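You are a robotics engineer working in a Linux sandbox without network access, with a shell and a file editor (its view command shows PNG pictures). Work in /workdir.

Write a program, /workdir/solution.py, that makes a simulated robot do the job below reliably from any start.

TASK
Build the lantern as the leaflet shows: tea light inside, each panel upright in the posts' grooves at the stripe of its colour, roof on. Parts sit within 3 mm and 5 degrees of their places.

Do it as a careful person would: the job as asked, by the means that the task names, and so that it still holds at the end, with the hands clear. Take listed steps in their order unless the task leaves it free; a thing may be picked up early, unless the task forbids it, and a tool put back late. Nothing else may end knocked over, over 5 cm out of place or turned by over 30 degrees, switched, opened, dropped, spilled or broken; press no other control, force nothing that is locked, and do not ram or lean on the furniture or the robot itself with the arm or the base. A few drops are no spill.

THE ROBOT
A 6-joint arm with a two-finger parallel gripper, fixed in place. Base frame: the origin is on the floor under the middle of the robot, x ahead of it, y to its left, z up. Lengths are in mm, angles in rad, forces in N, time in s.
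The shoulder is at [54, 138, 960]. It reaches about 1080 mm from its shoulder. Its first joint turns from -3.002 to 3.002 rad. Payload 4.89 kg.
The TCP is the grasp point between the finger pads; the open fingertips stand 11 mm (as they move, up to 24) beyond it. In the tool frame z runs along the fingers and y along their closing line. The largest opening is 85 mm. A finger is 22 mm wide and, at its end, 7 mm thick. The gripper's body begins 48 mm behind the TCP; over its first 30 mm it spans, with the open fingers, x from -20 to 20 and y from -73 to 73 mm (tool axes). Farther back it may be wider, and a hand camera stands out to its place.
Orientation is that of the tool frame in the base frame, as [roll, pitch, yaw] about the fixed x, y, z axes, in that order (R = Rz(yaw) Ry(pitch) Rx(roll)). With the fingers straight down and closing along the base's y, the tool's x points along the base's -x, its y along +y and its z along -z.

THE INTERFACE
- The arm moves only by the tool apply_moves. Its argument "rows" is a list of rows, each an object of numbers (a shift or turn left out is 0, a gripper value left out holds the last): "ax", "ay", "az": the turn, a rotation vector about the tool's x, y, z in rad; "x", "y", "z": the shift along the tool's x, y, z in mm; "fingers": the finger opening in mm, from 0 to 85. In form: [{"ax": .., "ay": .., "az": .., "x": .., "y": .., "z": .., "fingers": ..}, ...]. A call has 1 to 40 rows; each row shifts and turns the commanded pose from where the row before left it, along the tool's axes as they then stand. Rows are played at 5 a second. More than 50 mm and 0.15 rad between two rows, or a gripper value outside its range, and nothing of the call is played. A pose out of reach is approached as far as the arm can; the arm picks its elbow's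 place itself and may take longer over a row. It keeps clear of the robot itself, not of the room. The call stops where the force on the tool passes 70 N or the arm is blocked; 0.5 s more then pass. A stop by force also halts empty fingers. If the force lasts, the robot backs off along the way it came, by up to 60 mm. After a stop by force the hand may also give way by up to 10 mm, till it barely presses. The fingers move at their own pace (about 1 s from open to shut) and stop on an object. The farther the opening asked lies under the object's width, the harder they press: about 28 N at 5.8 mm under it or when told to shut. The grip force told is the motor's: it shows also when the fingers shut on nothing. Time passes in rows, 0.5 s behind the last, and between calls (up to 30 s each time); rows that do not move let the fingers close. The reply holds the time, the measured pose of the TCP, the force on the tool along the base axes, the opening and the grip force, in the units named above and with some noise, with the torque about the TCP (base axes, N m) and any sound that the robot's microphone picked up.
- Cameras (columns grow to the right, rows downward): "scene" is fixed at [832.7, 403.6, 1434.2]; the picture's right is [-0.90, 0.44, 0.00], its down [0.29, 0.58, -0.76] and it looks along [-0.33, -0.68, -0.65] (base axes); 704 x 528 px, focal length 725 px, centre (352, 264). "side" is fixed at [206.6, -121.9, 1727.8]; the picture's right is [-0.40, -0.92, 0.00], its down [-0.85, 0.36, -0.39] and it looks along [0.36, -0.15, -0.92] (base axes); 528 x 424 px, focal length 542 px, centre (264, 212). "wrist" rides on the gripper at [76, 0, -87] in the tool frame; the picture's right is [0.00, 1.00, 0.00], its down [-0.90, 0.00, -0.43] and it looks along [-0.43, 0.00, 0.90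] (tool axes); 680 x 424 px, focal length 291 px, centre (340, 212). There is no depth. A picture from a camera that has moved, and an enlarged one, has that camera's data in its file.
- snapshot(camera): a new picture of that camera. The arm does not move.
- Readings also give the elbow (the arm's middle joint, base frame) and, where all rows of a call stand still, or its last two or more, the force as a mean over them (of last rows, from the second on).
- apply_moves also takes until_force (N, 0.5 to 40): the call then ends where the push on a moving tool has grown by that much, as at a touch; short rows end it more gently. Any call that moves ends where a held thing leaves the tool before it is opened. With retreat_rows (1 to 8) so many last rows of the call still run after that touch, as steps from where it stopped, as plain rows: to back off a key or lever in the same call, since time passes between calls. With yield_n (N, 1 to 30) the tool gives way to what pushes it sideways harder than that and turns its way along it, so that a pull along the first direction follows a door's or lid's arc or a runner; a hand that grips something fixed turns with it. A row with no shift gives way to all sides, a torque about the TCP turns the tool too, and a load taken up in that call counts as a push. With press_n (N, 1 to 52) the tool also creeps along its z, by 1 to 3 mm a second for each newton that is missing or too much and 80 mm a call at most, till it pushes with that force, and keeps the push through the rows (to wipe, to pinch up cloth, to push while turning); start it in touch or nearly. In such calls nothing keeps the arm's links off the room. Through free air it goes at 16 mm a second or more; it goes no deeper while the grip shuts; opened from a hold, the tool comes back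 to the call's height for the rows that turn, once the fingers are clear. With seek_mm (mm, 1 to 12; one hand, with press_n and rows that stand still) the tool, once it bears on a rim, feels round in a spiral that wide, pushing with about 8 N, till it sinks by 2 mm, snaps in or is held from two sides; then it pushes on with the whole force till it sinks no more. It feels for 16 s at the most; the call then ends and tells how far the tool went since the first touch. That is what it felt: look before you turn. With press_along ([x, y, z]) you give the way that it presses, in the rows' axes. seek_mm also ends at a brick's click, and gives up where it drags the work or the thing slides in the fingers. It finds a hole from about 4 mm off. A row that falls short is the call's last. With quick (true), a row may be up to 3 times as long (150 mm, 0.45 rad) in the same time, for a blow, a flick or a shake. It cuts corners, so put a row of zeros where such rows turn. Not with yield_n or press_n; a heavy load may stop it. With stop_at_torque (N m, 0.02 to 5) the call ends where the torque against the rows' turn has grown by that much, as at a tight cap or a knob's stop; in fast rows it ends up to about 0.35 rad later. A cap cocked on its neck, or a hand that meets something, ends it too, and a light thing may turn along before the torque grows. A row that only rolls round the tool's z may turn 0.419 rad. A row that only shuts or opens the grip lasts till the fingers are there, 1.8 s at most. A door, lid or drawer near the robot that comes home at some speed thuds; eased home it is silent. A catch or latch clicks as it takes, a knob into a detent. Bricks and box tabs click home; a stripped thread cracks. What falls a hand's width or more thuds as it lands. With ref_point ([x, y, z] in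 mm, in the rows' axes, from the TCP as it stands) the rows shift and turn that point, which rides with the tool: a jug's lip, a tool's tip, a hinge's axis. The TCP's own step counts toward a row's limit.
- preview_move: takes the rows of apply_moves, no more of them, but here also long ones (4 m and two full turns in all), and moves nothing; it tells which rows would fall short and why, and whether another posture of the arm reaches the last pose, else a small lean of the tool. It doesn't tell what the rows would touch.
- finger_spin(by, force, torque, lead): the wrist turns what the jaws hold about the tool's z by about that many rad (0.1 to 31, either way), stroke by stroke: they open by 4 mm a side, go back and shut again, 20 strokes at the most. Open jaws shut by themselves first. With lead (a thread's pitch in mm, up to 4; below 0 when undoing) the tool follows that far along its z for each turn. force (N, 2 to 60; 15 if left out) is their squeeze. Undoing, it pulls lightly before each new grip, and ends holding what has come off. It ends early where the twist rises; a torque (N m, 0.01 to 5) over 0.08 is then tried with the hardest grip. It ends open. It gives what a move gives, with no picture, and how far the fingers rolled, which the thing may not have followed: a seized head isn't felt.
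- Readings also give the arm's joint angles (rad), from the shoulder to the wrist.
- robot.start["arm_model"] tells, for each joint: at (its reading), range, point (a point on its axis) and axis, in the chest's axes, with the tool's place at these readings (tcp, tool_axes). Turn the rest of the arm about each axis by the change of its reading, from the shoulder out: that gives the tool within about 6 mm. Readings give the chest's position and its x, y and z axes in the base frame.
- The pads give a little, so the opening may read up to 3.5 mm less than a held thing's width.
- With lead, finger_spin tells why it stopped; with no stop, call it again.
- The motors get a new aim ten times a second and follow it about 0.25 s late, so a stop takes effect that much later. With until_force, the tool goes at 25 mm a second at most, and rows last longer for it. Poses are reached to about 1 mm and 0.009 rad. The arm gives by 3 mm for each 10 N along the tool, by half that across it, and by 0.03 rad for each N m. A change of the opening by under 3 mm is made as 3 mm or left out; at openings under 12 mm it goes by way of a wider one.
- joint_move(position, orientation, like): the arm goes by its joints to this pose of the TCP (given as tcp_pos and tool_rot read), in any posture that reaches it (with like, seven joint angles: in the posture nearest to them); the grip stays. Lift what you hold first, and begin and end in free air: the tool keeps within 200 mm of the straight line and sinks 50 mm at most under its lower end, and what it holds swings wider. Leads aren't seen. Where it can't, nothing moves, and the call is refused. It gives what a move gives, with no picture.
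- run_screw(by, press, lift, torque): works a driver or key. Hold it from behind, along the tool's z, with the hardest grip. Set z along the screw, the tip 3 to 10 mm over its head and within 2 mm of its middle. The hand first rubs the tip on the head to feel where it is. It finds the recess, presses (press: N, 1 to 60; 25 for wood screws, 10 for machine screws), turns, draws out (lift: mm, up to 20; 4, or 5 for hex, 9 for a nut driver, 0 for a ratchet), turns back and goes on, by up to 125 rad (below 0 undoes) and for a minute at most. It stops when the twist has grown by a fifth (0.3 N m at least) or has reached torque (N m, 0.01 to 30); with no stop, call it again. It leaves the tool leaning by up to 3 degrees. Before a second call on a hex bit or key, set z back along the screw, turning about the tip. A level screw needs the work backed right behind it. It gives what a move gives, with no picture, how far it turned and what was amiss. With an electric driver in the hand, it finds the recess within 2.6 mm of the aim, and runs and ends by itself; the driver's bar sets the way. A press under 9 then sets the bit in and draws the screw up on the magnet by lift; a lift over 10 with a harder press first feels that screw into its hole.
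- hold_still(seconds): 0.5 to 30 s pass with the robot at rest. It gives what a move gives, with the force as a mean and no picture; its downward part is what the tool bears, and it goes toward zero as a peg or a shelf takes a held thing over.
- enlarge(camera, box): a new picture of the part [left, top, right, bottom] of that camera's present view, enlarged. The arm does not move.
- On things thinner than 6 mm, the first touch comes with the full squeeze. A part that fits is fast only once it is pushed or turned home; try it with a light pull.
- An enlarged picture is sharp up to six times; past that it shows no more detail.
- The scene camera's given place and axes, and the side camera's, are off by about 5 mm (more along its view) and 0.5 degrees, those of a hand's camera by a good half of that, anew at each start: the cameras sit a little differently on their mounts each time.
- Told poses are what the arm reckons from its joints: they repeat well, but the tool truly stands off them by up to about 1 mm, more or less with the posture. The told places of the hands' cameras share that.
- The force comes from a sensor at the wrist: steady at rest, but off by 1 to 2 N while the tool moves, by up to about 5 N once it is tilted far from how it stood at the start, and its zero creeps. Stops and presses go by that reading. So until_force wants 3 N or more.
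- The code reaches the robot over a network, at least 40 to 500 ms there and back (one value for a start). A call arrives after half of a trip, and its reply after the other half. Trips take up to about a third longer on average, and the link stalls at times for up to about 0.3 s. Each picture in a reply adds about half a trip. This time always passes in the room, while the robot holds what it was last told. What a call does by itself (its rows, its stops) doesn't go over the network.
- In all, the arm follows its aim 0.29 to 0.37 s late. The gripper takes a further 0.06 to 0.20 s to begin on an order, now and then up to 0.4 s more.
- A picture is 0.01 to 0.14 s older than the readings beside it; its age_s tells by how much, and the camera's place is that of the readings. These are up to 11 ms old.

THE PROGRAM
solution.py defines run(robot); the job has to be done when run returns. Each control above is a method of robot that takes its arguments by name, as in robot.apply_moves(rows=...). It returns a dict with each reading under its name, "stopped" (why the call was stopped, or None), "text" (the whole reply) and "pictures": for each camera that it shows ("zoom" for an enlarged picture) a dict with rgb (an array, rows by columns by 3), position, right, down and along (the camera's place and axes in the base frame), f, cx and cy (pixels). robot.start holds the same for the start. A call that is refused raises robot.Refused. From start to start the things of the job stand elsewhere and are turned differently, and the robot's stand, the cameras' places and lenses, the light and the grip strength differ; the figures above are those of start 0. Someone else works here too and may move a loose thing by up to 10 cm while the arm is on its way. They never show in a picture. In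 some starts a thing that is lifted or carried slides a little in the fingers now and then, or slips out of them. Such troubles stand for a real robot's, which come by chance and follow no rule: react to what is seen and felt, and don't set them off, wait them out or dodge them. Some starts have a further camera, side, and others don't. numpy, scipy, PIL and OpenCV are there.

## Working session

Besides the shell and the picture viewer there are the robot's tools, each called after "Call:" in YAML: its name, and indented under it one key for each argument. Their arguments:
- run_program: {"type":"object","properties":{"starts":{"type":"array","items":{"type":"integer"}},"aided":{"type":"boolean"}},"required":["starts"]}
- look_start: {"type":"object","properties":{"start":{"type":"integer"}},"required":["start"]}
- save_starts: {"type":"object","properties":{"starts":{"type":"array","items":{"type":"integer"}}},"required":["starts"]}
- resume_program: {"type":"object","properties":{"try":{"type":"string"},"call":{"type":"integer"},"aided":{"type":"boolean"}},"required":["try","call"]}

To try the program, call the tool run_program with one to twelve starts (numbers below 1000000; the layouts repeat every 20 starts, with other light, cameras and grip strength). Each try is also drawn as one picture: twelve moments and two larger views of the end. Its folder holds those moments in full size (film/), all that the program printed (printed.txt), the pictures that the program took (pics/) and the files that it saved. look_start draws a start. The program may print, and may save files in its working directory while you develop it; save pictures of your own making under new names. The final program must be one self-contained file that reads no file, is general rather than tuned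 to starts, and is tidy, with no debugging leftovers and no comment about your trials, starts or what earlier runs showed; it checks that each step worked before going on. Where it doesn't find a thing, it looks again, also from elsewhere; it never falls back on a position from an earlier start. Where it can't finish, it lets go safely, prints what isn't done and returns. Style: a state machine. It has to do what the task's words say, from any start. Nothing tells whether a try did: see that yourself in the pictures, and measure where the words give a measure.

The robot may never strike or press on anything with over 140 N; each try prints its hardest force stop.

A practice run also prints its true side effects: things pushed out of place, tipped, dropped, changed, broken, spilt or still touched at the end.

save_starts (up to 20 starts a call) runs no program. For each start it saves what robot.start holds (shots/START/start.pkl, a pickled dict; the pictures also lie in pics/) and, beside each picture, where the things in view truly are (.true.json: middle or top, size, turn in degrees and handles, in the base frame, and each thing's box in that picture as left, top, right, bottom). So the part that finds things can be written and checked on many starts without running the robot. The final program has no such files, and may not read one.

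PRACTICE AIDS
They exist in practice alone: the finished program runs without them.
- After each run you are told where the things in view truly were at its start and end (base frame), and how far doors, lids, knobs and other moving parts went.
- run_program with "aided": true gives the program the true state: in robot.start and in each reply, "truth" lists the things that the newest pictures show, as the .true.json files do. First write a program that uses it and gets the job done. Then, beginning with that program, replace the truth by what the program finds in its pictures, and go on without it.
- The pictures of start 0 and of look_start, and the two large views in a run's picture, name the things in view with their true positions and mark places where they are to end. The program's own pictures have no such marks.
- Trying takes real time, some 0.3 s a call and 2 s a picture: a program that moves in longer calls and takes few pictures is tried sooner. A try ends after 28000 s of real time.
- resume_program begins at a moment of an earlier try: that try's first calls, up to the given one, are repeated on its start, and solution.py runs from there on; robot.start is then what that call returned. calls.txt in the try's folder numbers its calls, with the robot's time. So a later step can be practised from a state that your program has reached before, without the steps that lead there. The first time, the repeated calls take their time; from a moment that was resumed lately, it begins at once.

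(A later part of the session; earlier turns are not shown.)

View /workdir/pics/m_scene0.png

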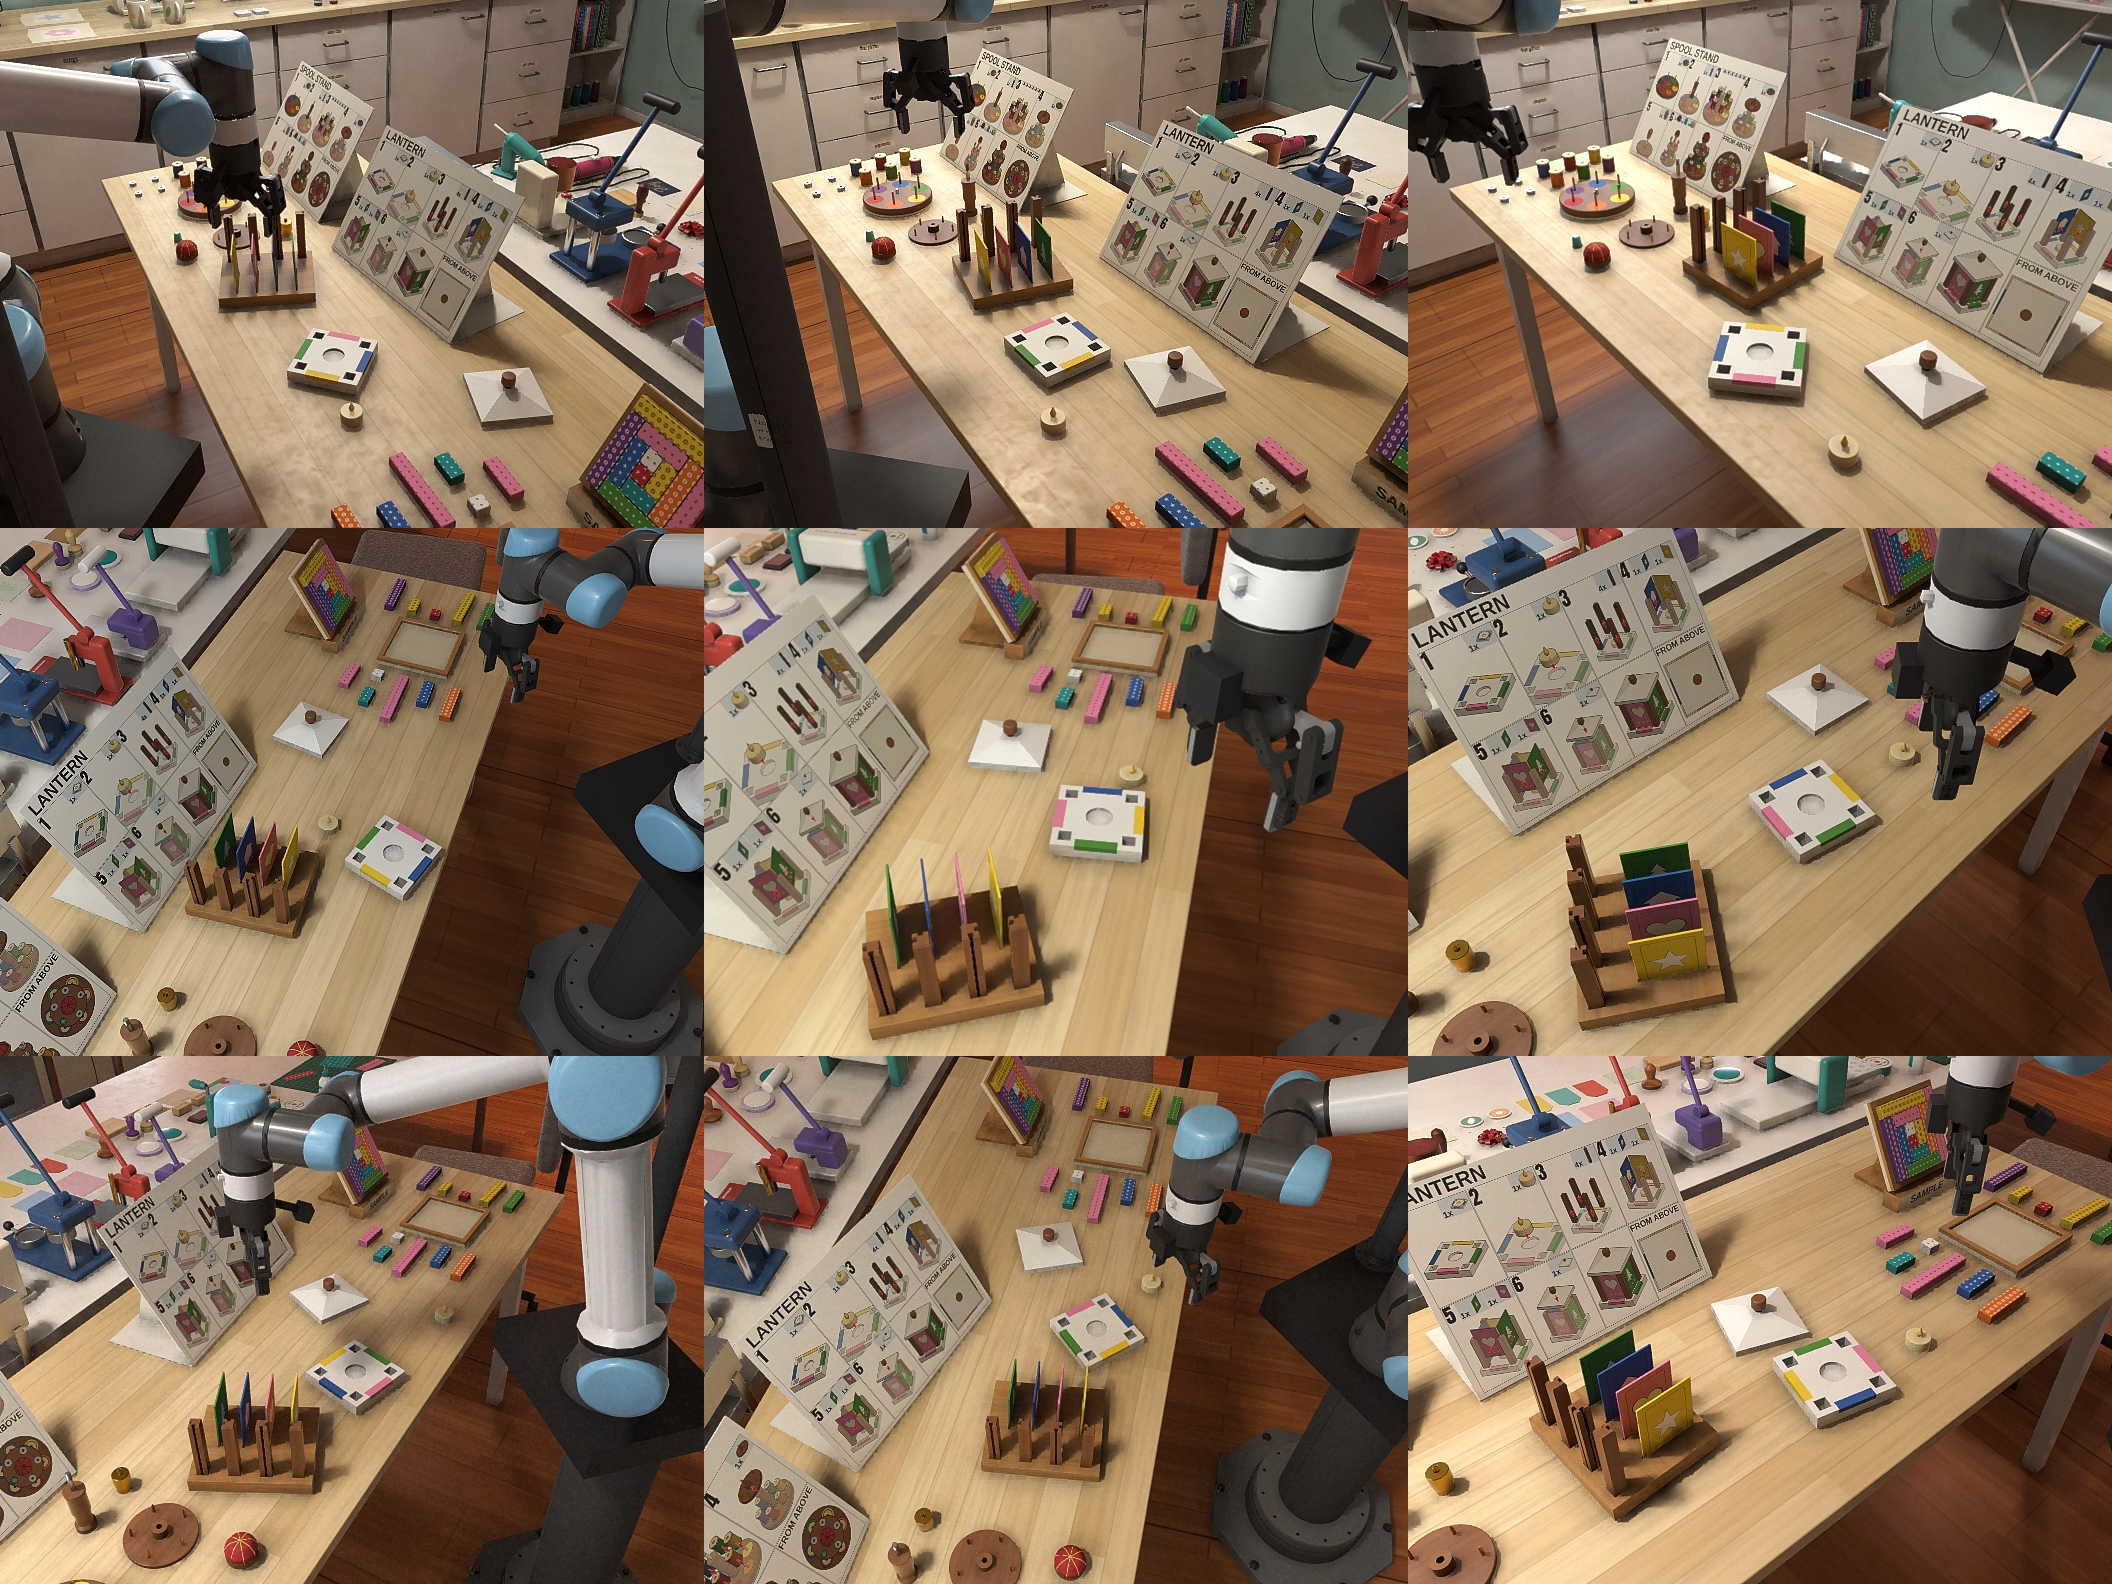

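View /workdir/pics/m_scene1.png

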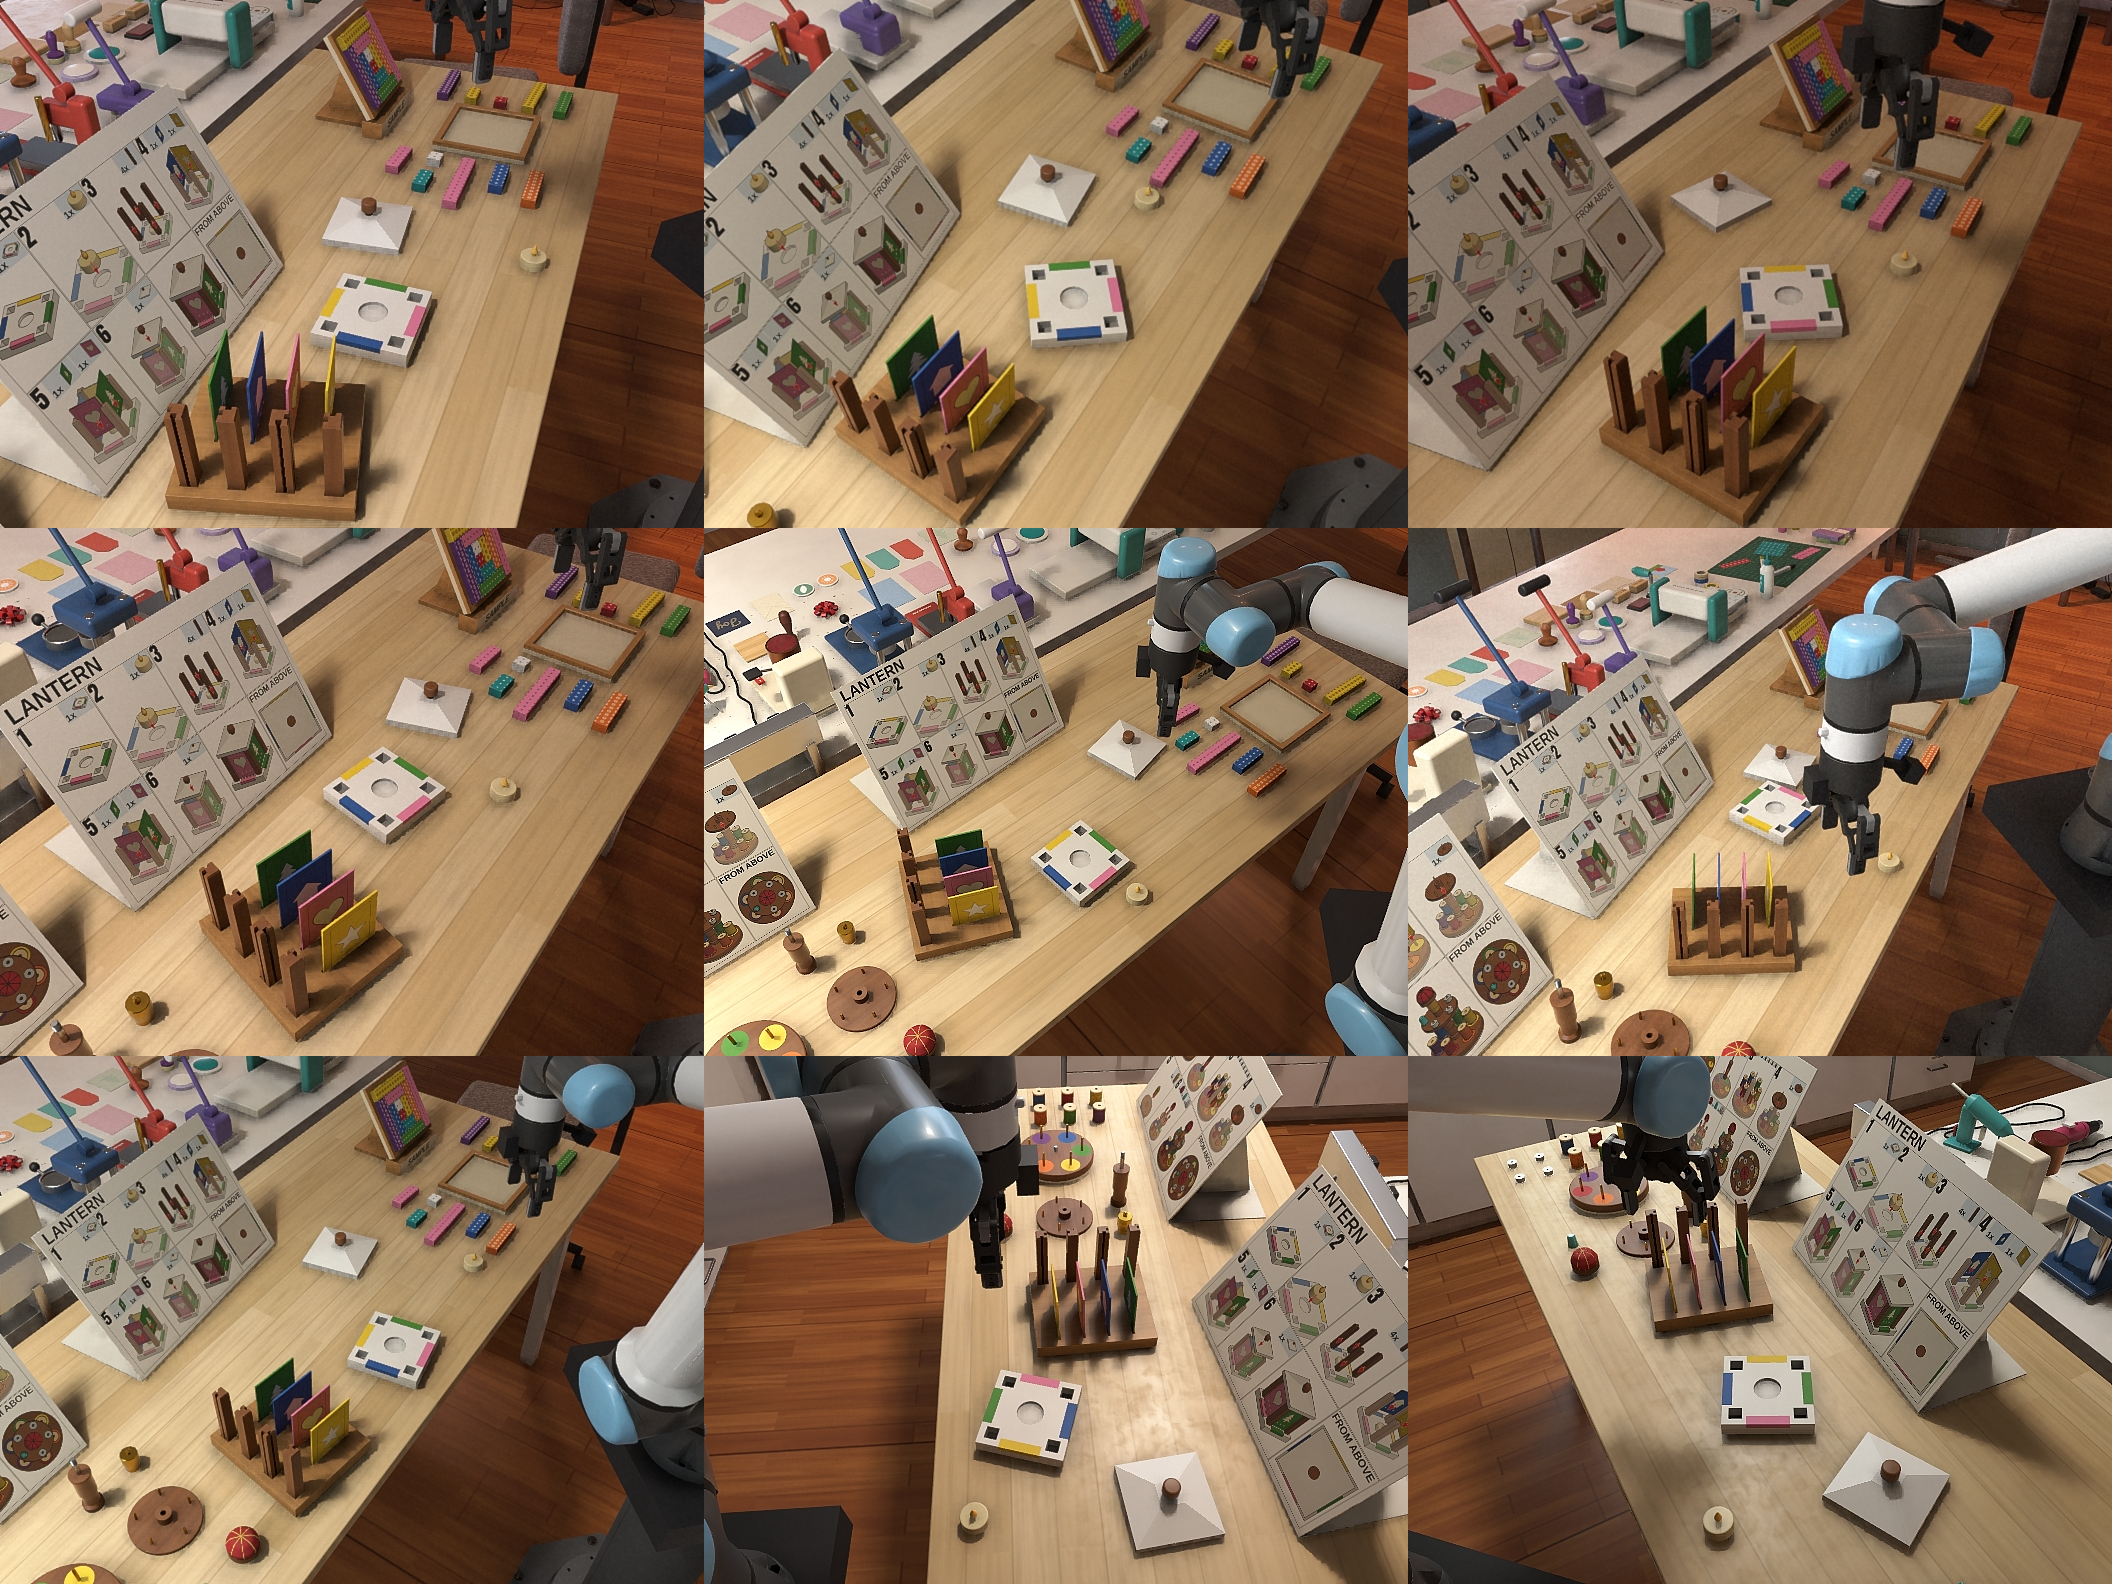

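```bash
cd /workdir; cat > solution.py <<'EOF'
import numpy as np, pickle
def run(robot):
    print(robot.start.keys())
    print(robot.start.get('truth'))
    for box in ([410,110,560,230],[520,130,680,250],[390,200,540,320],[490,230,650,370],[290,305,420,400],[410,340,550,440],[260,170,420,310],[290,180,400,260]):
        r=robot.enlarge(camera='scene',box=box)
        print({k:(v if k!='rgb' else v.shape) for k,v in r['pictures']['zoom'].items()})
    print(r['text'])
    print(dir(robot))
EOF
```

```text
(no output)
```

Call:
run_program:
  starts: [3]
  aided: true

```text
start 3: the program ran to its end; ended at 2 s after 8 calls; force stops 0; side effects: none; picture: runs/002_start3/film.png
truly, at the start (base frame, mm): lantern base middle [593.0, -266.0, 747.0], turned -94.0 degrees; grooved post middle [833.0, -142.0, 806.0], turned -131.0 degrees; grooved post middle [908.0, -208.0, 806.0], turned -131.0 degrees; grooved post middle [870.0, -175.0, 806.0], turned 49.0 degrees; grooved post middle [945.0, -241.0, 806.0], turned -41.0 degrees; heart panel middle [813.0, -245.0, 798.0], turned -131.0 degrees; tree panel middle [873.0, -298.0, 798.0], turned -131.0 degrees; star panel middle [783.0, -218.0, 798.0], turned -131.0 degrees; house panel middle [843.0, -271.0, 798.0], turned -131.0 degrees; battery tea light middle [430.0, -379.0, 753.0], turned -76.0 degrees; lantern roof middle [570.0, -501.0, 761.0], turned -146.0 degrees; pincushion top middle [849.0, 49.0, 754.0], turned 45.0 degrees; china thimble middle [905.0, 106.0, 747.0], turned -135.0 degrees; upper tier middle [958.0, -18.0, 747.0], turned -135.0 degrees
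truly, at the end (base frame, mm): lantern base middle [593.0, -266.0, 747.0], turned -94.0 degrees; grooved post middle [833.0, -142.0, 806.0], turned -131.0 degrees; grooved post middle [908.0, -208.0, 806.0], turned -131.0 degrees; grooved post middle [870.0, -175.0, 806.0], turned 49.0 degrees; grooved post middle [945.0, -241.0, 806.0], turned -41.0 degrees; heart panel middle [813.0, -245.0, 798.0], turned -131.0 degrees; tree panel middle [873.0, -298.0, 798.0], turned -131.0 degrees; star panel middle [783.0, -218.0, 798.0], turned -131.0 degrees; house panel middle [843.0, -271.0, 798.0], turned -131.0 degrees; battery tea light middle [430.0, -379.0, 753.0], turned -76.0 degrees; lantern roof middle [570.0, -501.0, 761.0], turned -146.0 degrees; pincushion top middle [849.0, 49.0, 754.0], turned 45.0 degrees; china thimble middle [905.0, 106.0, 747.0], turned -135.0 degrees; upper tier middle [958.0, -18.0, 747.0], turned -135.0 degrees
609, -0.9981,  0.    ]), 'down': array([-0.5307, -0.0324, -0.847 ]), 'along': array([ 0.8454,  0.0516, -0.5317]), 'f': 2727.7, 'cx': -233.2, 'cy': 677.6, 'age_s': 0.023, 'rgb': (528, 704, 3)}
{'position': array([ -96.3, -302.2, 1345.7]), 'right': array([ 0.0609, -0.9981,  0.    ]), 'down': array([-0.5307, -0.0324, -0.847 ]), 'along': array([ 0.8454,  0.0516, -0.5317]), 'f': 2727.7, 'cx': -739.2, 'cy': 589.6, 'age_s': 0.036, 'rgb': (528, 704, 3)}
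{'position': array([ -96.3, -302.2, 1345.7]), 'right': array([ 0.0609, -0.9981,  0.    ]), 'down': array([-0.5307, -0.0324, -0.847 ]), 'along': array([ 0.8454,  0.0516, -0.5317]), 'f': 2727.7, 'cx': -145.2, 'cy': 281.6, 'age_s': 0.038, 'rgb': (528, 704, 3)}
{'position': array([ -96.3, -302.2, 1345.7]), 'right': array([ 0.0609, -0.9981,  0.    ]), 'down': array([-0.5307, -0.0324, -0.847 ]), 'along': array([ 0.8454,  0.0516, -0.5317]), 'f': 2338.0, 'cx': -470.2, 'cy': 128.2, 'age_s': 0.038, 'rgb': (528, 704, 3)}
{'position': array([ -96.3, -302.2, 1345.7]), 'right': array([ 0.0609, -0.9981,  0.    ]), 'down': array([-0.5307, -0.0324, -0.847 ]), 'along': array([ 0.8454,  0.0516, -0.5317]), 'f': 3357.1, 'cx': 335.8, 'cy': -215.3, 'age_s': 0.037, 'rgb': (528, 704, 3)}
{'position': array([ -96.3, -302.2, 1345.7]), 'right': array([ 0.0609, -0.9981,  0.    ]), 'down': array([-0.5307, -0.0324, -0.847 ]), 'along': array([ 0.8454,  0.0516, -0.5317]), 'f': 3117.3, 'cx': -291.7, 'cy': -369.6, 'age_s': 0.016, 'rgb': (528, 704, 3)}
{'position': array([ -96.3, -302.2, 1345.7]), 'right': array([ 0.0609, -0.9981,  0.    ]), 'down': array([-0.5307, -0.0324, -0.847 ]), 'along': array([ 0.8454,  0.0516, -0.5317]), 'f': 2338.0, 'cx': 397.3, 'cy': 354.5, 'age_s': 0.019, 'rgb': (528, 704, 3)}
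{'position': array([ -96.3, -302.2, 1345.7]), 'right': array([ 0.0609, -0.9981,  0.    ]), 'down': array([-0.5307, -0.0324, -0.847 ]), 'along': array([ 0.8454,  0.0516, -0.5317]), 'f': 3967.5, 'cx': 396.8, 'cy': 545.6, 'age_s': 0.042, 'rgb': (528, 704, 3)}
6.40 times; it has an f, cx and cy of its own
['Refused', '__class__', '__delattr__', '__dict__', '__dir__', '__doc__', '__eq__', '__firstlineno__', '__format__', '__ge__', '__getattr__', '__getattribute__', '__getstate__', '__gt__', '__hash__', '__init__', '__init_subclass__', '__le__', '__lt__', '__module__', '__ne__', '__new__', '__reduce__', '__reduce_ex__', '__repr__', '__setattr__', '__sizeof__', '__static_attributes__', '__str__', '__subclasshook__', '__weakref__', '_answer', '_n', 'start']
```

```bash
cd /workdir; ls -R runs; cat runs/002_start3/calls.txt; python3 - <<'EOF'
from PIL import Image
import glob
fs=sorted(glob.glob('/workdir/runs/002_start3/pics/*zoom*.png'))
print(fs)
for g in range(2):
    W=Image.new('RGB',(704*2,528*2))
    for j in range(4):
        W.paste(Image.open(fs[g*4+j]),((j%2)*704,(j//2)*528))
    W.save(f'/workdir/pics/z{g}.png')
EOF
```

```text
runs:
002_start3

runs/002_start3:
calls.txt
film
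film.png
pics
printed.txt
solution.py

runs/002_start3/film:
00_0s.png
01_0s.png
02_0s.png
03_0s.png
04_0s.png
05_0s.png
06_2s.png
07_2s.png
08_2s.png
09_2s.png
10_2s.png
11_2s.png

runs/002_start3/pics:
000_scene.json
000_scene.png
000_side.json
000_side.png
000_wrist.json
000_wrist.png
001_zoom.json
001_zoom.png
002_zoom.json
002_zoom.png
003_zoom.json
003_zoom.png
004_zoom.json
004_zoom.png
005_zoom.json
005_zoom.png
006_zoom.json
006_zoom.png
007_zoom.json
007_zoom.png
008_zoom.json
008_zoom.png
1 0.1 s enlarge
2 0.3 s enlarge
3 0.5 s enlarge
4 0.7 s enlarge
5 0.9 s enlarge
6 1.0 s enlarge
7 1.2 s enlarge
8 1.4 s enlarge
['/workdir/runs/002_start3/pics/001_zoom.png', '/workdir/runs/002_start3/pics/002_zoom.png', '/workdir/runs/002_start3/pics/003_zoom.png', '/workdir/runs/002_start3/pics/004_zoom.png', '/workdir/runs/002_start3/pics/005_zoom.png', '/workdir/runs/002_start3/pics/006_zoom.png', '/workdir/runs/002_start3/pics/007_zoom.png', '/workdir/runs/002_start3/pics/008_zoom.png']
```

View /workdir/pics/z0.png

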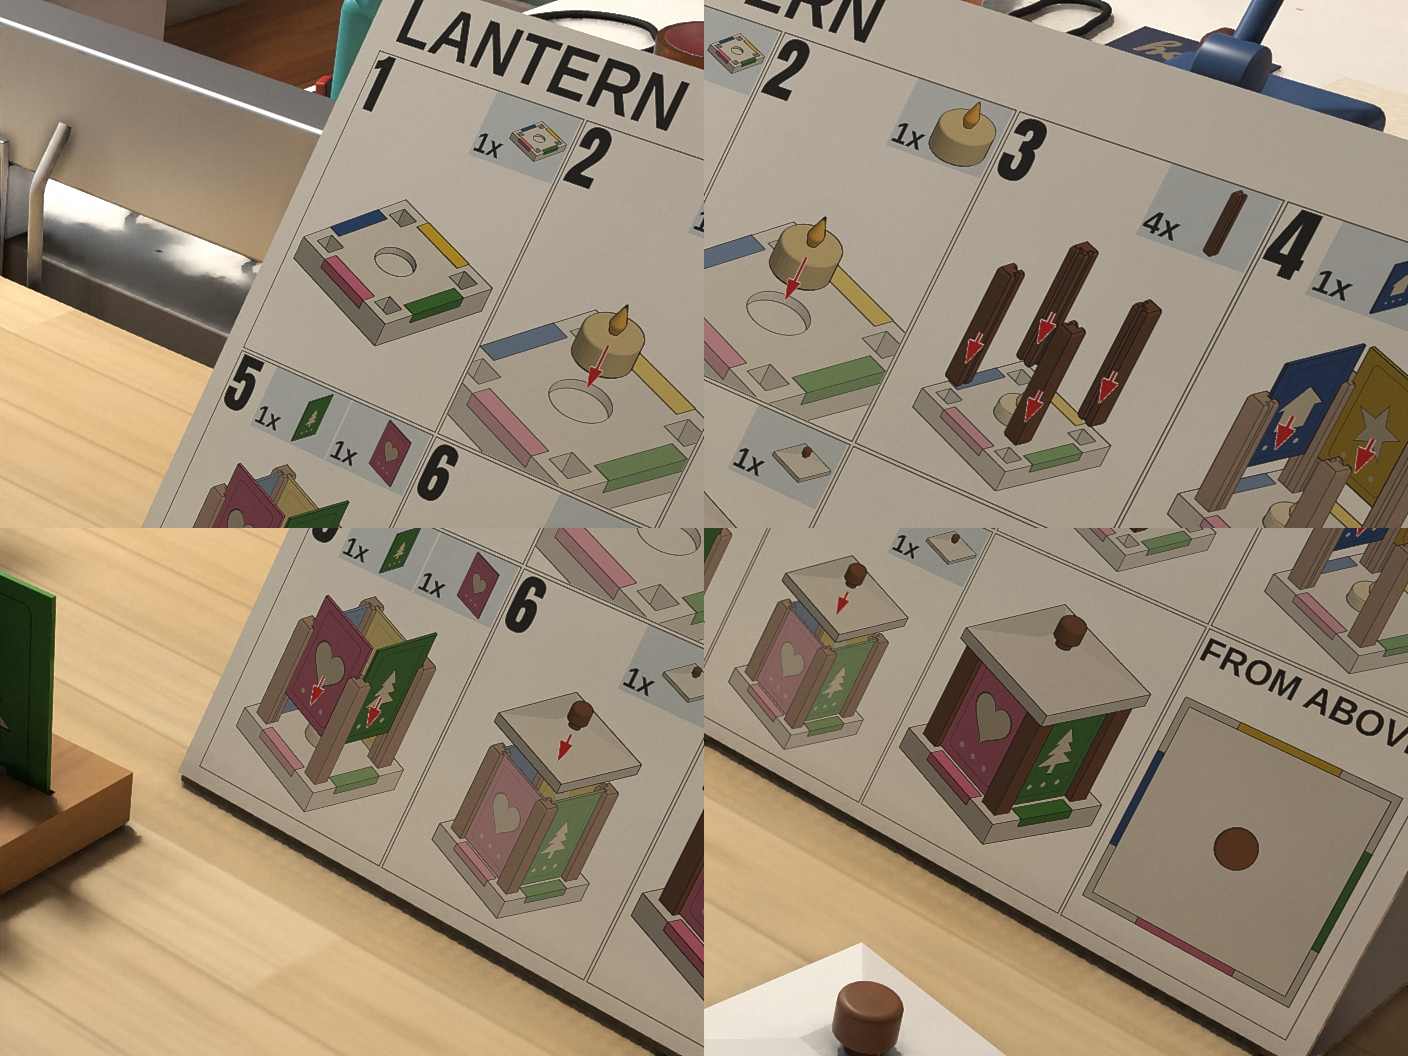

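View /workdir/pics/z1.png

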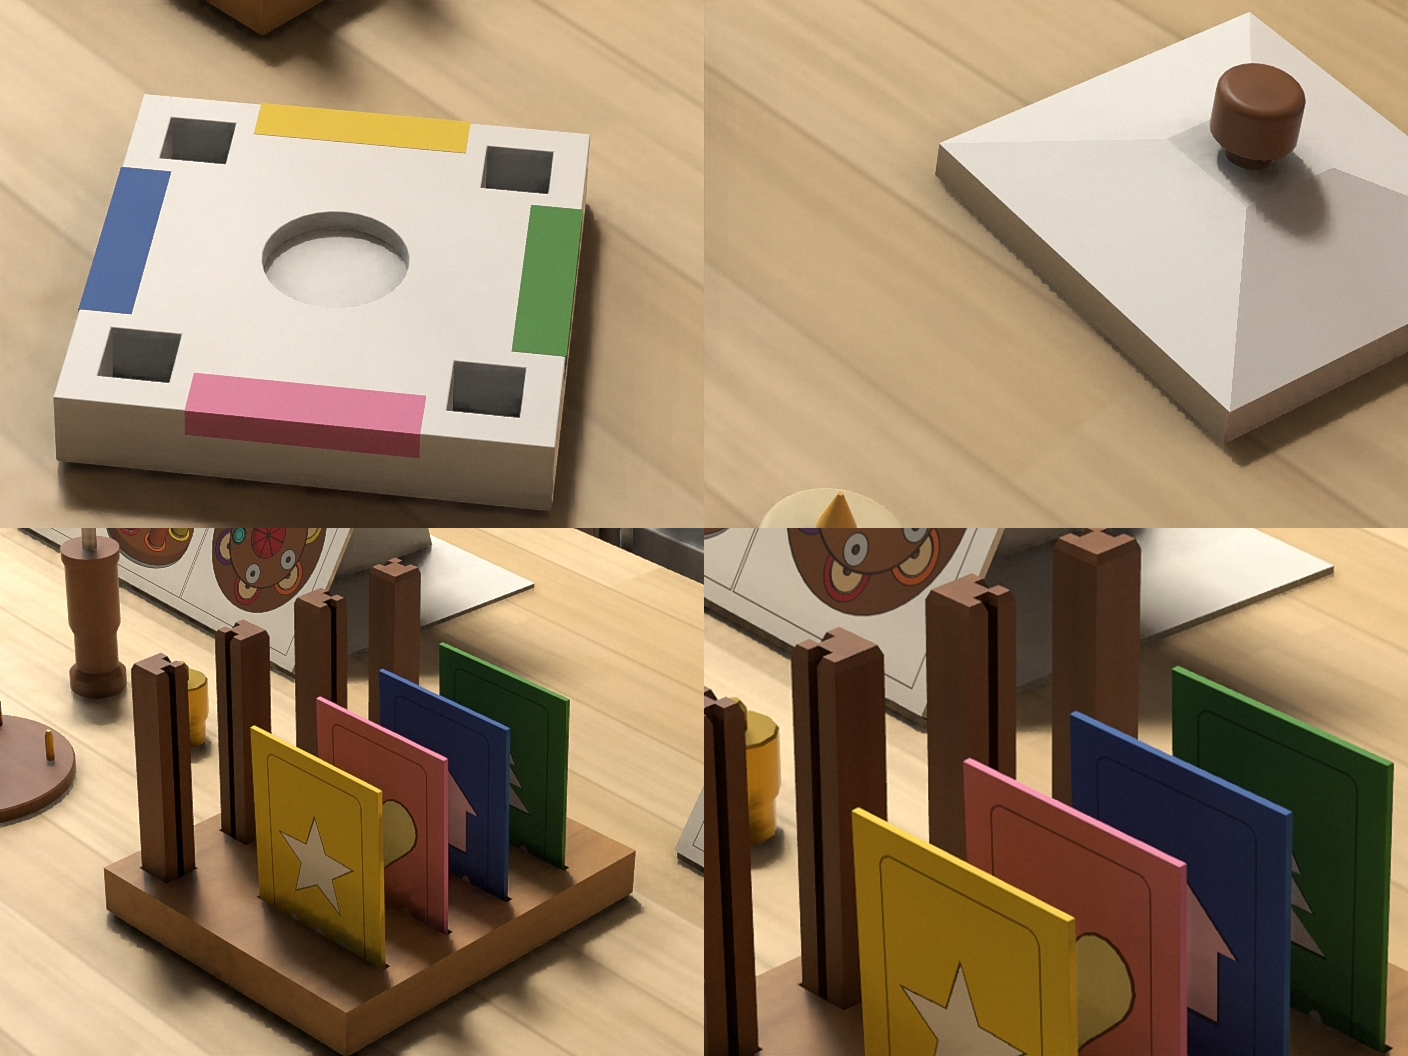

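View /workdir/runs/002_start3/film.png

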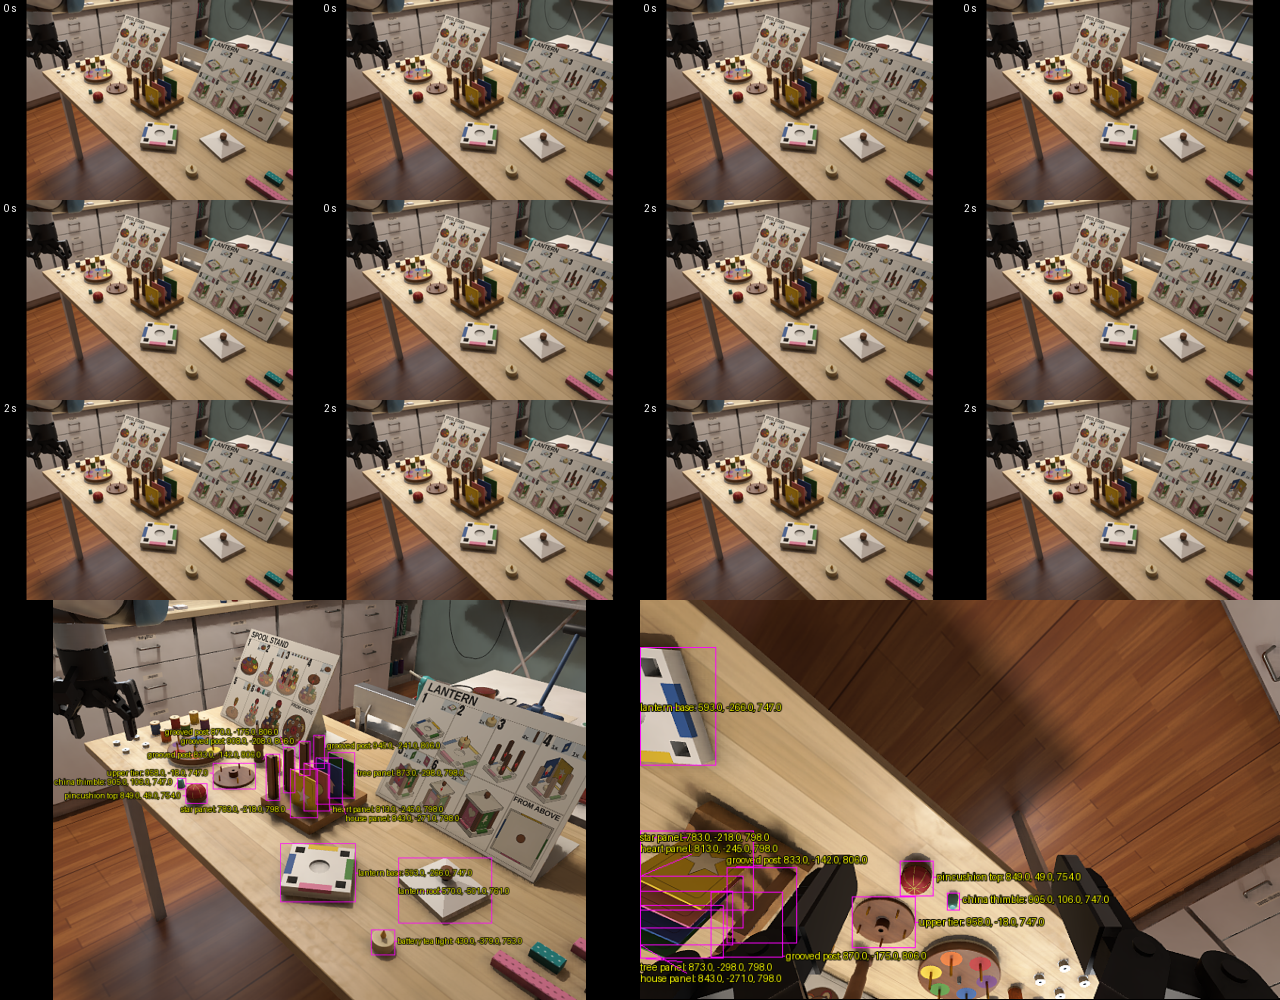

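```bash
cd /workdir; mkdir -p dev; cat > dev/xlib.py <<'EOF'
import numpy as np, pickle, time
from scipy.spatial.transform import Rotation as Rot
def pose(r): return np.array(r['tcp_pos'],float), Rot.from_euler('xyz',r['tool_rot']).as_matrix()
def down(yaw,tilt=0):
    # tool x points along yaw
    c,s=np.cos(yaw),np.sin(yaw)
    R=np.array([[c,s,0],[s,-c,0],[0,0,-1.]])
    return R@Rot.from_rotvec([0,tilt,0]).as_matrix()
class Arm:
    def __init__(s,robot):
        s.robot=robot; s.r=robot.start; s.p,s.R=pose(s.r); s.log=[]
    def rows(s,p,R,step=40,ang=0.13,fingers=None):
        p=np.array(p,float)
        rv=Rot.from_matrix(s.R.T@R).as_rotvec(); d=p-s.p
        n=int(max(1,np.ceil(np.linalg.norm(d)/step),np.ceil(np.linalg.norm(rv)/ang)))
        out=[];Rc=s.R.copy()
        for i in range(n):
            v=Rc.T@d/n; a=rv/n
            row=dict(x=v[0],y=v[1],z=v[2],ax=a[0],ay=a[1],az=a[2])
            if fingers is not None: row['fingers']=fingers
            out.append({k:float(x) for k,x in row.items()})
            Rc=Rc@Rot.from_rotvec(a).as_matrix()
        return out
    def go(s,p,R=None,step=40,fingers=None,settle=0,**kw):
        if R is None: R=s.R
        rows=s.rows(p,R,step,fingers=fingers)+[{'x':0.0}]*settle
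        for i in range(0,len(rows),40):
            t=time.time()
            s.r=s.robot.apply_moves(rows=rows[i:i+40],**kw)
        s.p=np.array(p,float); s.R=R
        pm,Rm=pose(s.r)
        print('go',np.round(p,1),'err',np.round(pm-s.p,2),np.round(Rot.from_matrix(Rm@R.T).as_rotvec(),4),'t',s.r['t'],'F',s.r['force'],'w',s.r['grip_width'],s.r['finger_force'],s.r['stopped'],list(s.r['pictures']))
        return s.r
    def zoom(s,P,size,cam='wrist',pic=None,tag=''):
        pic=pic or s.r['pictures'][cam]
        d=np.array(P)-pic['position']; z=d@pic['along']
        u=pic['cx']+pic['f']*(d@pic['right'])/z; v=pic['cy']+pic['f']*(d@pic['down'])/z
        H,W=pic['rgb'].shape[:2]
        w=max(W/6,pic['f']*size/z); h=w*H/W
        l=min(max(u-w/2,0),W-w); t=min(max(v-h/2,0),H-h)
        r=s.robot.enlarge(camera=cam,box=[int(l),int(t),int(l+w),int(t+h)])
        s.log.append(dict(tag=tag,pic=r['pictures']['zoom'],tcp=s.r['tcp_pos'],rot=s.r['tool_rot'],cmd=(s.p,s.R)))
        return r
def truth(r,name):
    t=r['truth']
    if isinstance(t,dict): t=t['things']
    return [x for x in t if x['name']==name]
EOF
cat > dev/x1.py <<'EOF'
def run(robot):
    a=Arm(robot); s=robot.start
    print(str(s['truth'])[:600])
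    b=truth(s,'lantern base')[0]; B=np.array(b['centre']); yb=np.radians(b['yaw'])
    posts=truth(s,'grooved post')
    r=a.go(a.p+[0,0,30]); print(r['text']); print(r.keys())
    r=a.go(a.p,settle=2)
    for k,yaw in enumerate([np.pi,np.pi/2,0,-np.pi/2]):
        R=down(yaw+0.001)
        r=a.go([B[0],B[1],1000],R)
        r=a.go([B[0],B[1],850],R,settle=2); print(r['joint angles'])
        if 'wrist' not in r['pictures']: a.r=robot.snapshot(camera='wrist')
        a.zoom([B[0],B[1],759],300,tag='base')
        if k==0:
            for j in range(4):
                an=yb+np.pi/4+j*np.pi/2
                a.zoom([B[0]+62*np.cos(an),B[1]+62*np.sin(an),759],30,tag='socket')
    a.go([B[0],B[1],1000])
    P=np.array(posts[0]['centre']); yp=np.radians(posts[0]['yaw'])
    R=down(yp)
    a.go([P[0],P[1],1000],R)
    for q in posts:
        P=np.array(q['centre'])
        a.go([P[0],P[1],910],R,settle=2)
        if 'wrist' not in a.r['pictures']: a.r=robot.snapshot(camera='wrist')
        a.zoom([P[0],P[1],869],30,tag='post')
    pickle.dump(a.log,open('log.pkl','wb'))
EOF
cat dev/xlib.py dev/x1.py > solution.py
```

```text
(no output)
```

Call:
run_program:
  starts: [0]
  aided: true

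```text
start 0: the program crashed; ended at 9 s after 6 calls; force stops 0; side effects: none; picture: runs/003_start0/film.png
truly, at the start (base frame, mm): lantern base middle [486.0, -215.0, 747.0], turned 130.0 degrees; grooved post middle [638.0, -16.0, 806.0], turned -106.0 degrees; grooved post middle [734.0, -44.0, 806.0], turned -106.0 degrees; grooved post middle [686.0, -30.0, 806.0], turned 74.0 degrees; grooved post middle [782.0, -57.0, 806.0], turned -16.0 degrees; heart panel middle [664.0, -117.0, 798.0], turned -106.0 degrees; tree panel middle [741.0, -139.0, 798.0], turned -106.0 degrees; star panel middle [626.0, -106.0, 798.0], turned -106.0 degrees; house panel middle [703.0, -128.0, 798.0], turned -106.0 degrees; battery tea light middle [574.0, -347.0, 753.0], turned 91.0 degrees; lantern roof middle [456.0, -518.0, 761.0], turned 99.0 degrees; pincushion top middle [742.0, 85.0, 754.0], turned 45.0 degrees; china thimble middle [799.0, 141.0, 747.0], turned -135.0 degrees; parts holder middle [693.0, -96.0, 748.0], turned -106.0 degrees; upper tier middle [852.0, 17.0, 747.0], turned -135.0 degrees
truly, at the end (base frame, mm): lantern base middle [486.0, -215.0, 747.0], turned 130.0 degrees; grooved post middle [638.0, -16.0, 806.0], turned -106.0 degrees; grooved post middle [734.0, -44.0, 806.0], turned -106.0 degrees; grooved post middle [686.0, -30.0, 806.0], turned 74.0 degrees; grooved post middle [782.0, -57.0, 806.0], turned -16.0 degrees; heart panel middle [664.0, -117.0, 798.0], turned -106.0 degrees; tree panel middle [741.0, -139.0, 798.0], turned -106.0 degrees; star panel middle [626.0, -106.0, 798.0], turned -106.0 degrees; house panel middle [703.0, -128.0, 798.0], turned -106.0 degrees; battery tea light middle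 [574.0, -347.0, 753.0], turned 91.0 degrees; lantern roof middle [456.0, -518.0, 761.0], turned 99.0 degrees; parts holder middle [693.0, -96.0, 748.0], turned -106.0 degrees; pincushion top middle [742.0, 85.0, 754.0], turned 45.0 degrees; lantern leaflet middle [756.0, -540.0, 868.0], turned -141.0 degrees; pink long strip middle [256.0, -571.0, 744.0], turned -134.0 degrees; teal short strip middle [310.0, -602.0, 744.0], turned -136.0 degrees
[{'name': 'lantern base', 'centre': [486.0, -215.0, 747.0], 'size': [128.0, 128.0, 24.0], 'yaw': 130.0, 'tilt': 0, 'foot_top_z': [735.0, 759.0]}, {'name': 'grooved post', 'centre': [638.0, -16.0, 806.0], 'size': [18.0, 18.0, 126.0], 'yaw': -106.0, 'tilt': 0, 'foot_top_z': [743.0, 869.0]}, {'name': 'grooved post', 'centre': [734.0, -44.0, 806.0], 'size': [18.0, 18.0, 126.0], 'yaw': -106.0, 'tilt': 0, 'foot_top_z': [743.0, 869.0]}, {'name': 'grooved post', 'centre': [686.0, -30.0, 806.0], 'size': [18.0, 18.0, 126.0], 'yaw': 74.0, 'tilt': 0, 'foot_top_z': [743.0, 869.0]}, {'name': 'grooved post',
go [ 605.9  155.7 1080.8] err [-0.1  0.3 -0.4] [0. 0. 0.] t 1.0 F [0.1, -0.1, -0.2] w 85.2 0.1 None []
t: 1.0
tcp_pos: [605.8, 156.0, 1080.4]
tool_rot: [-3.142, 0.002, -3.138]
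force: [0.1, -0.1, -0.2]
ft_torque: [0.0, 0.03, -0.02]
grip_width: 85.2
finger_force: 0.1
joint angles: [0.04, 0.15, 0.0, 1.569, 1.721, 1.571, 0.037]
elbow: [123.0, 9.8, 1379.7]
joints allow a turn about the tool's z of: [2.967, -2.967]
chest position: [0.0, -0.1, 959.9]
chest axes: [[1.0, 0.0, 0.0], [0.0, 1.0, 0.0], [0.0, 0.0, 1.0]]
dict_keys(['stopped', 'text', 't', 'tcp_pos', 'tool_rot', 'force', 'ft_torque', 'grip_width', 'finger_force', 'joint angles', 'elbow', "joints allow a turn about the tool's z of", 'chest position', 'chest axes', 'truth', 'pictures'])
go [ 605.9  155.7 1080.8] err [-0.1  0.4 -0.3] [0. 0. 0.] t 2.5 F [0.2, -0.5, 0.1] w 85.2 0.2 None []
go [ 486. -215. 1000.] err [-0.5  0.5 -0.2] [-0.0016 -0.002   0.0026] t 5.5 F [0.7, -0.2, -0.4] w 85.2 0.1 None []
go [ 486. -215.  850.] err [-0.2  0.4  0.2] [-0.0016 -0.002   0.0026] t 7.6 F [0.3, -0.2, 0.2] w 85.2 0.1 None []
[-0.752, 0.206, 0.0, 2.175, 2.384, 1.573, -0.754]
Traceback (most recent call last):
  File "solution.py", line 60, in run
    a.zoom([B[0],B[1],759],300,tag='base')
    ~~~~~~^^^^^^^^^^^^^^^^^^^^^^^^^^^^^^^^
  File "solution.py", line 42, in zoom
    s.log.append(dict(tag=tag,pic=r['pictures']['zoom'],tcp=s.r['tcp_pos'],rot=s.r['tool_rot'],cmd=(s.p,s.R)))
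                                                            ~~~^^^^^^^^^^^
KeyError: 'tcp_pos'
```

```bash
cd /workdir; d=$(ls -d runs/* | tail -1); cat $d/printed.txt; ls $d $d/pics | head -120 | tr '\n' ' '
```

```text
[{'name': 'lantern base', 'centre': [486.0, -215.0, 747.0], 'size': [128.0, 128.0, 24.0], 'yaw': 130.0, 'tilt': 0, 'foot_top_z': [735.0, 759.0]}, {'name': 'grooved post', 'centre': [638.0, -16.0, 806.0], 'size': [18.0, 18.0, 126.0], 'yaw': -106.0, 'tilt': 0, 'foot_top_z': [743.0, 869.0]}, {'name': 'grooved post', 'centre': [734.0, -44.0, 806.0], 'size': [18.0, 18.0, 126.0], 'yaw': -106.0, 'tilt': 0, 'foot_top_z': [743.0, 869.0]}, {'name': 'grooved post', 'centre': [686.0, -30.0, 806.0], 'size': [18.0, 18.0, 126.0], 'yaw': 74.0, 'tilt': 0, 'foot_top_z': [743.0, 869.0]}, {'name': 'grooved post',
go [ 605.9  155.7 1080.8] err [-0.1  0.3 -0.4] [0. 0. 0.] t 1.0 F [0.1, -0.1, -0.2] w 85.2 0.1 None []
t: 1.0
tcp_pos: [605.8, 156.0, 1080.4]
tool_rot: [-3.142, 0.002, -3.138]
force: [0.1, -0.1, -0.2]
ft_torque: [0.0, 0.03, -0.02]
grip_width: 85.2
finger_force: 0.1
joint angles: [0.04, 0.15, 0.0, 1.569, 1.721, 1.571, 0.037]
elbow: [123.0, 9.8, 1379.7]
joints allow a turn about the tool's z of: [2.967, -2.967]
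chest position: [0.0, -0.1, 959.9]
chest axes: [[1.0, 0.0, 0.0], [0.0, 1.0, 0.0], [0.0, 0.0, 1.0]]
dict_keys(['stopped', 'text', 't', 'tcp_pos', 'tool_rot', 'force', 'ft_torque', 'grip_width', 'finger_force', 'joint angles', 'elbow', "joints allow a turn about the tool's z of", 'chest position', 'chest axes', 'truth', 'pictures'])
go [ 605.9  155.7 1080.8] err [-0.1  0.4 -0.3] [0. 0. 0.] t 2.5 F [0.2, -0.5, 0.1] w 85.2 0.2 None []
go [ 486. -215. 1000.] err [-0.5  0.5 -0.2] [-0.0016 -0.002   0.0026] t 5.5 F [0.7, -0.2, -0.4] w 85.2 0.1 None []
go [ 486. -215.  850.] err [-0.2  0.4  0.2] [-0.0016 -0.002   0.0026] t 7.6 F [0.3, -0.2, 0.2] w 85.2 0.1 None []
[-0.752, 0.206, 0.0, 2.175, 2.384, 1.573, -0.754]
Traceback (most recent call last):
  File "solution.py", line 60, in run
    a.zoom([B[0],B[1],759],300,tag='base')
    ~~~~~~^^^^^^^^^^^^^^^^^^^^^^^^^^^^^^^^
  File "solution.py", line 42, in zoom
    s.log.append(dict(tag=tag,pic=r['pictures']['zoom'],tcp=s.r['tcp_pos'],rot=s.r['tool_rot'],cmd=(s.p,s.R)))
                                                            ~~~^^^^^^^^^^^
KeyError: 'tcp_pos'
runs/003_start0: calls.txt film film.png pics printed.txt solution.py  runs/003_start0/pics: 000_scene.json 000_scene.png 000_side.json 000_side.png 000_wrist.json 000_wrist.png 006_wrist.json 006_wrist.png 007_zoom.json 007_zoom.png 
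```

```bash
cd /workdir; python3 - <<'EOF'
s=open('dev/xlib.py').read()
s=s.replace("pic=pic or s.r['pictures'][cam]","pic=pic or s.pic")
s=s.replace("    def zoom(","    def snap(s,cam='wrist',tag='snap'):\n        s.pic=s.robot.snapshot(camera=cam)['pictures'][cam]\n        s.log.append(dict(tag=tag,pic=s.pic,tcp=s.r['tcp_pos'],rot=s.r['tool_rot'],cmd=(s.p,s.R)))\n    def zoom(")
s=s.replace(",s.r['stopped'],list(s.r['pictures']))",",s.r['stopped'],s.r['joint angles'][-1],s.r.get(\"joints allow a turn about the tool's z of\"))")
open('dev/xlib.py','w').write(s)
s=open('dev/x1.py').read()
s=s.replace("if 'wrist' not in r['pictures']: a.r=robot.snapshot(camera='wrist')","a.snap()").replace("if 'wrist' not in a.r['pictures']: a.r=robot.snapshot(camera='wrist')","a.snap()")
s=s.replace("    print(str(s['truth'])[:600])\n","").replace("; print(r['text']); print(r.keys())","").replace("[np.pi,np.pi/2,0,-np.pi/2]","[np.pi,np.pi/2,np.pi,-np.pi/2]")
open('dev/x1.py','w').write(s)
EOF
cat dev/xlib.py dev/x1.py > solution.py
```

```text
(no output)
```

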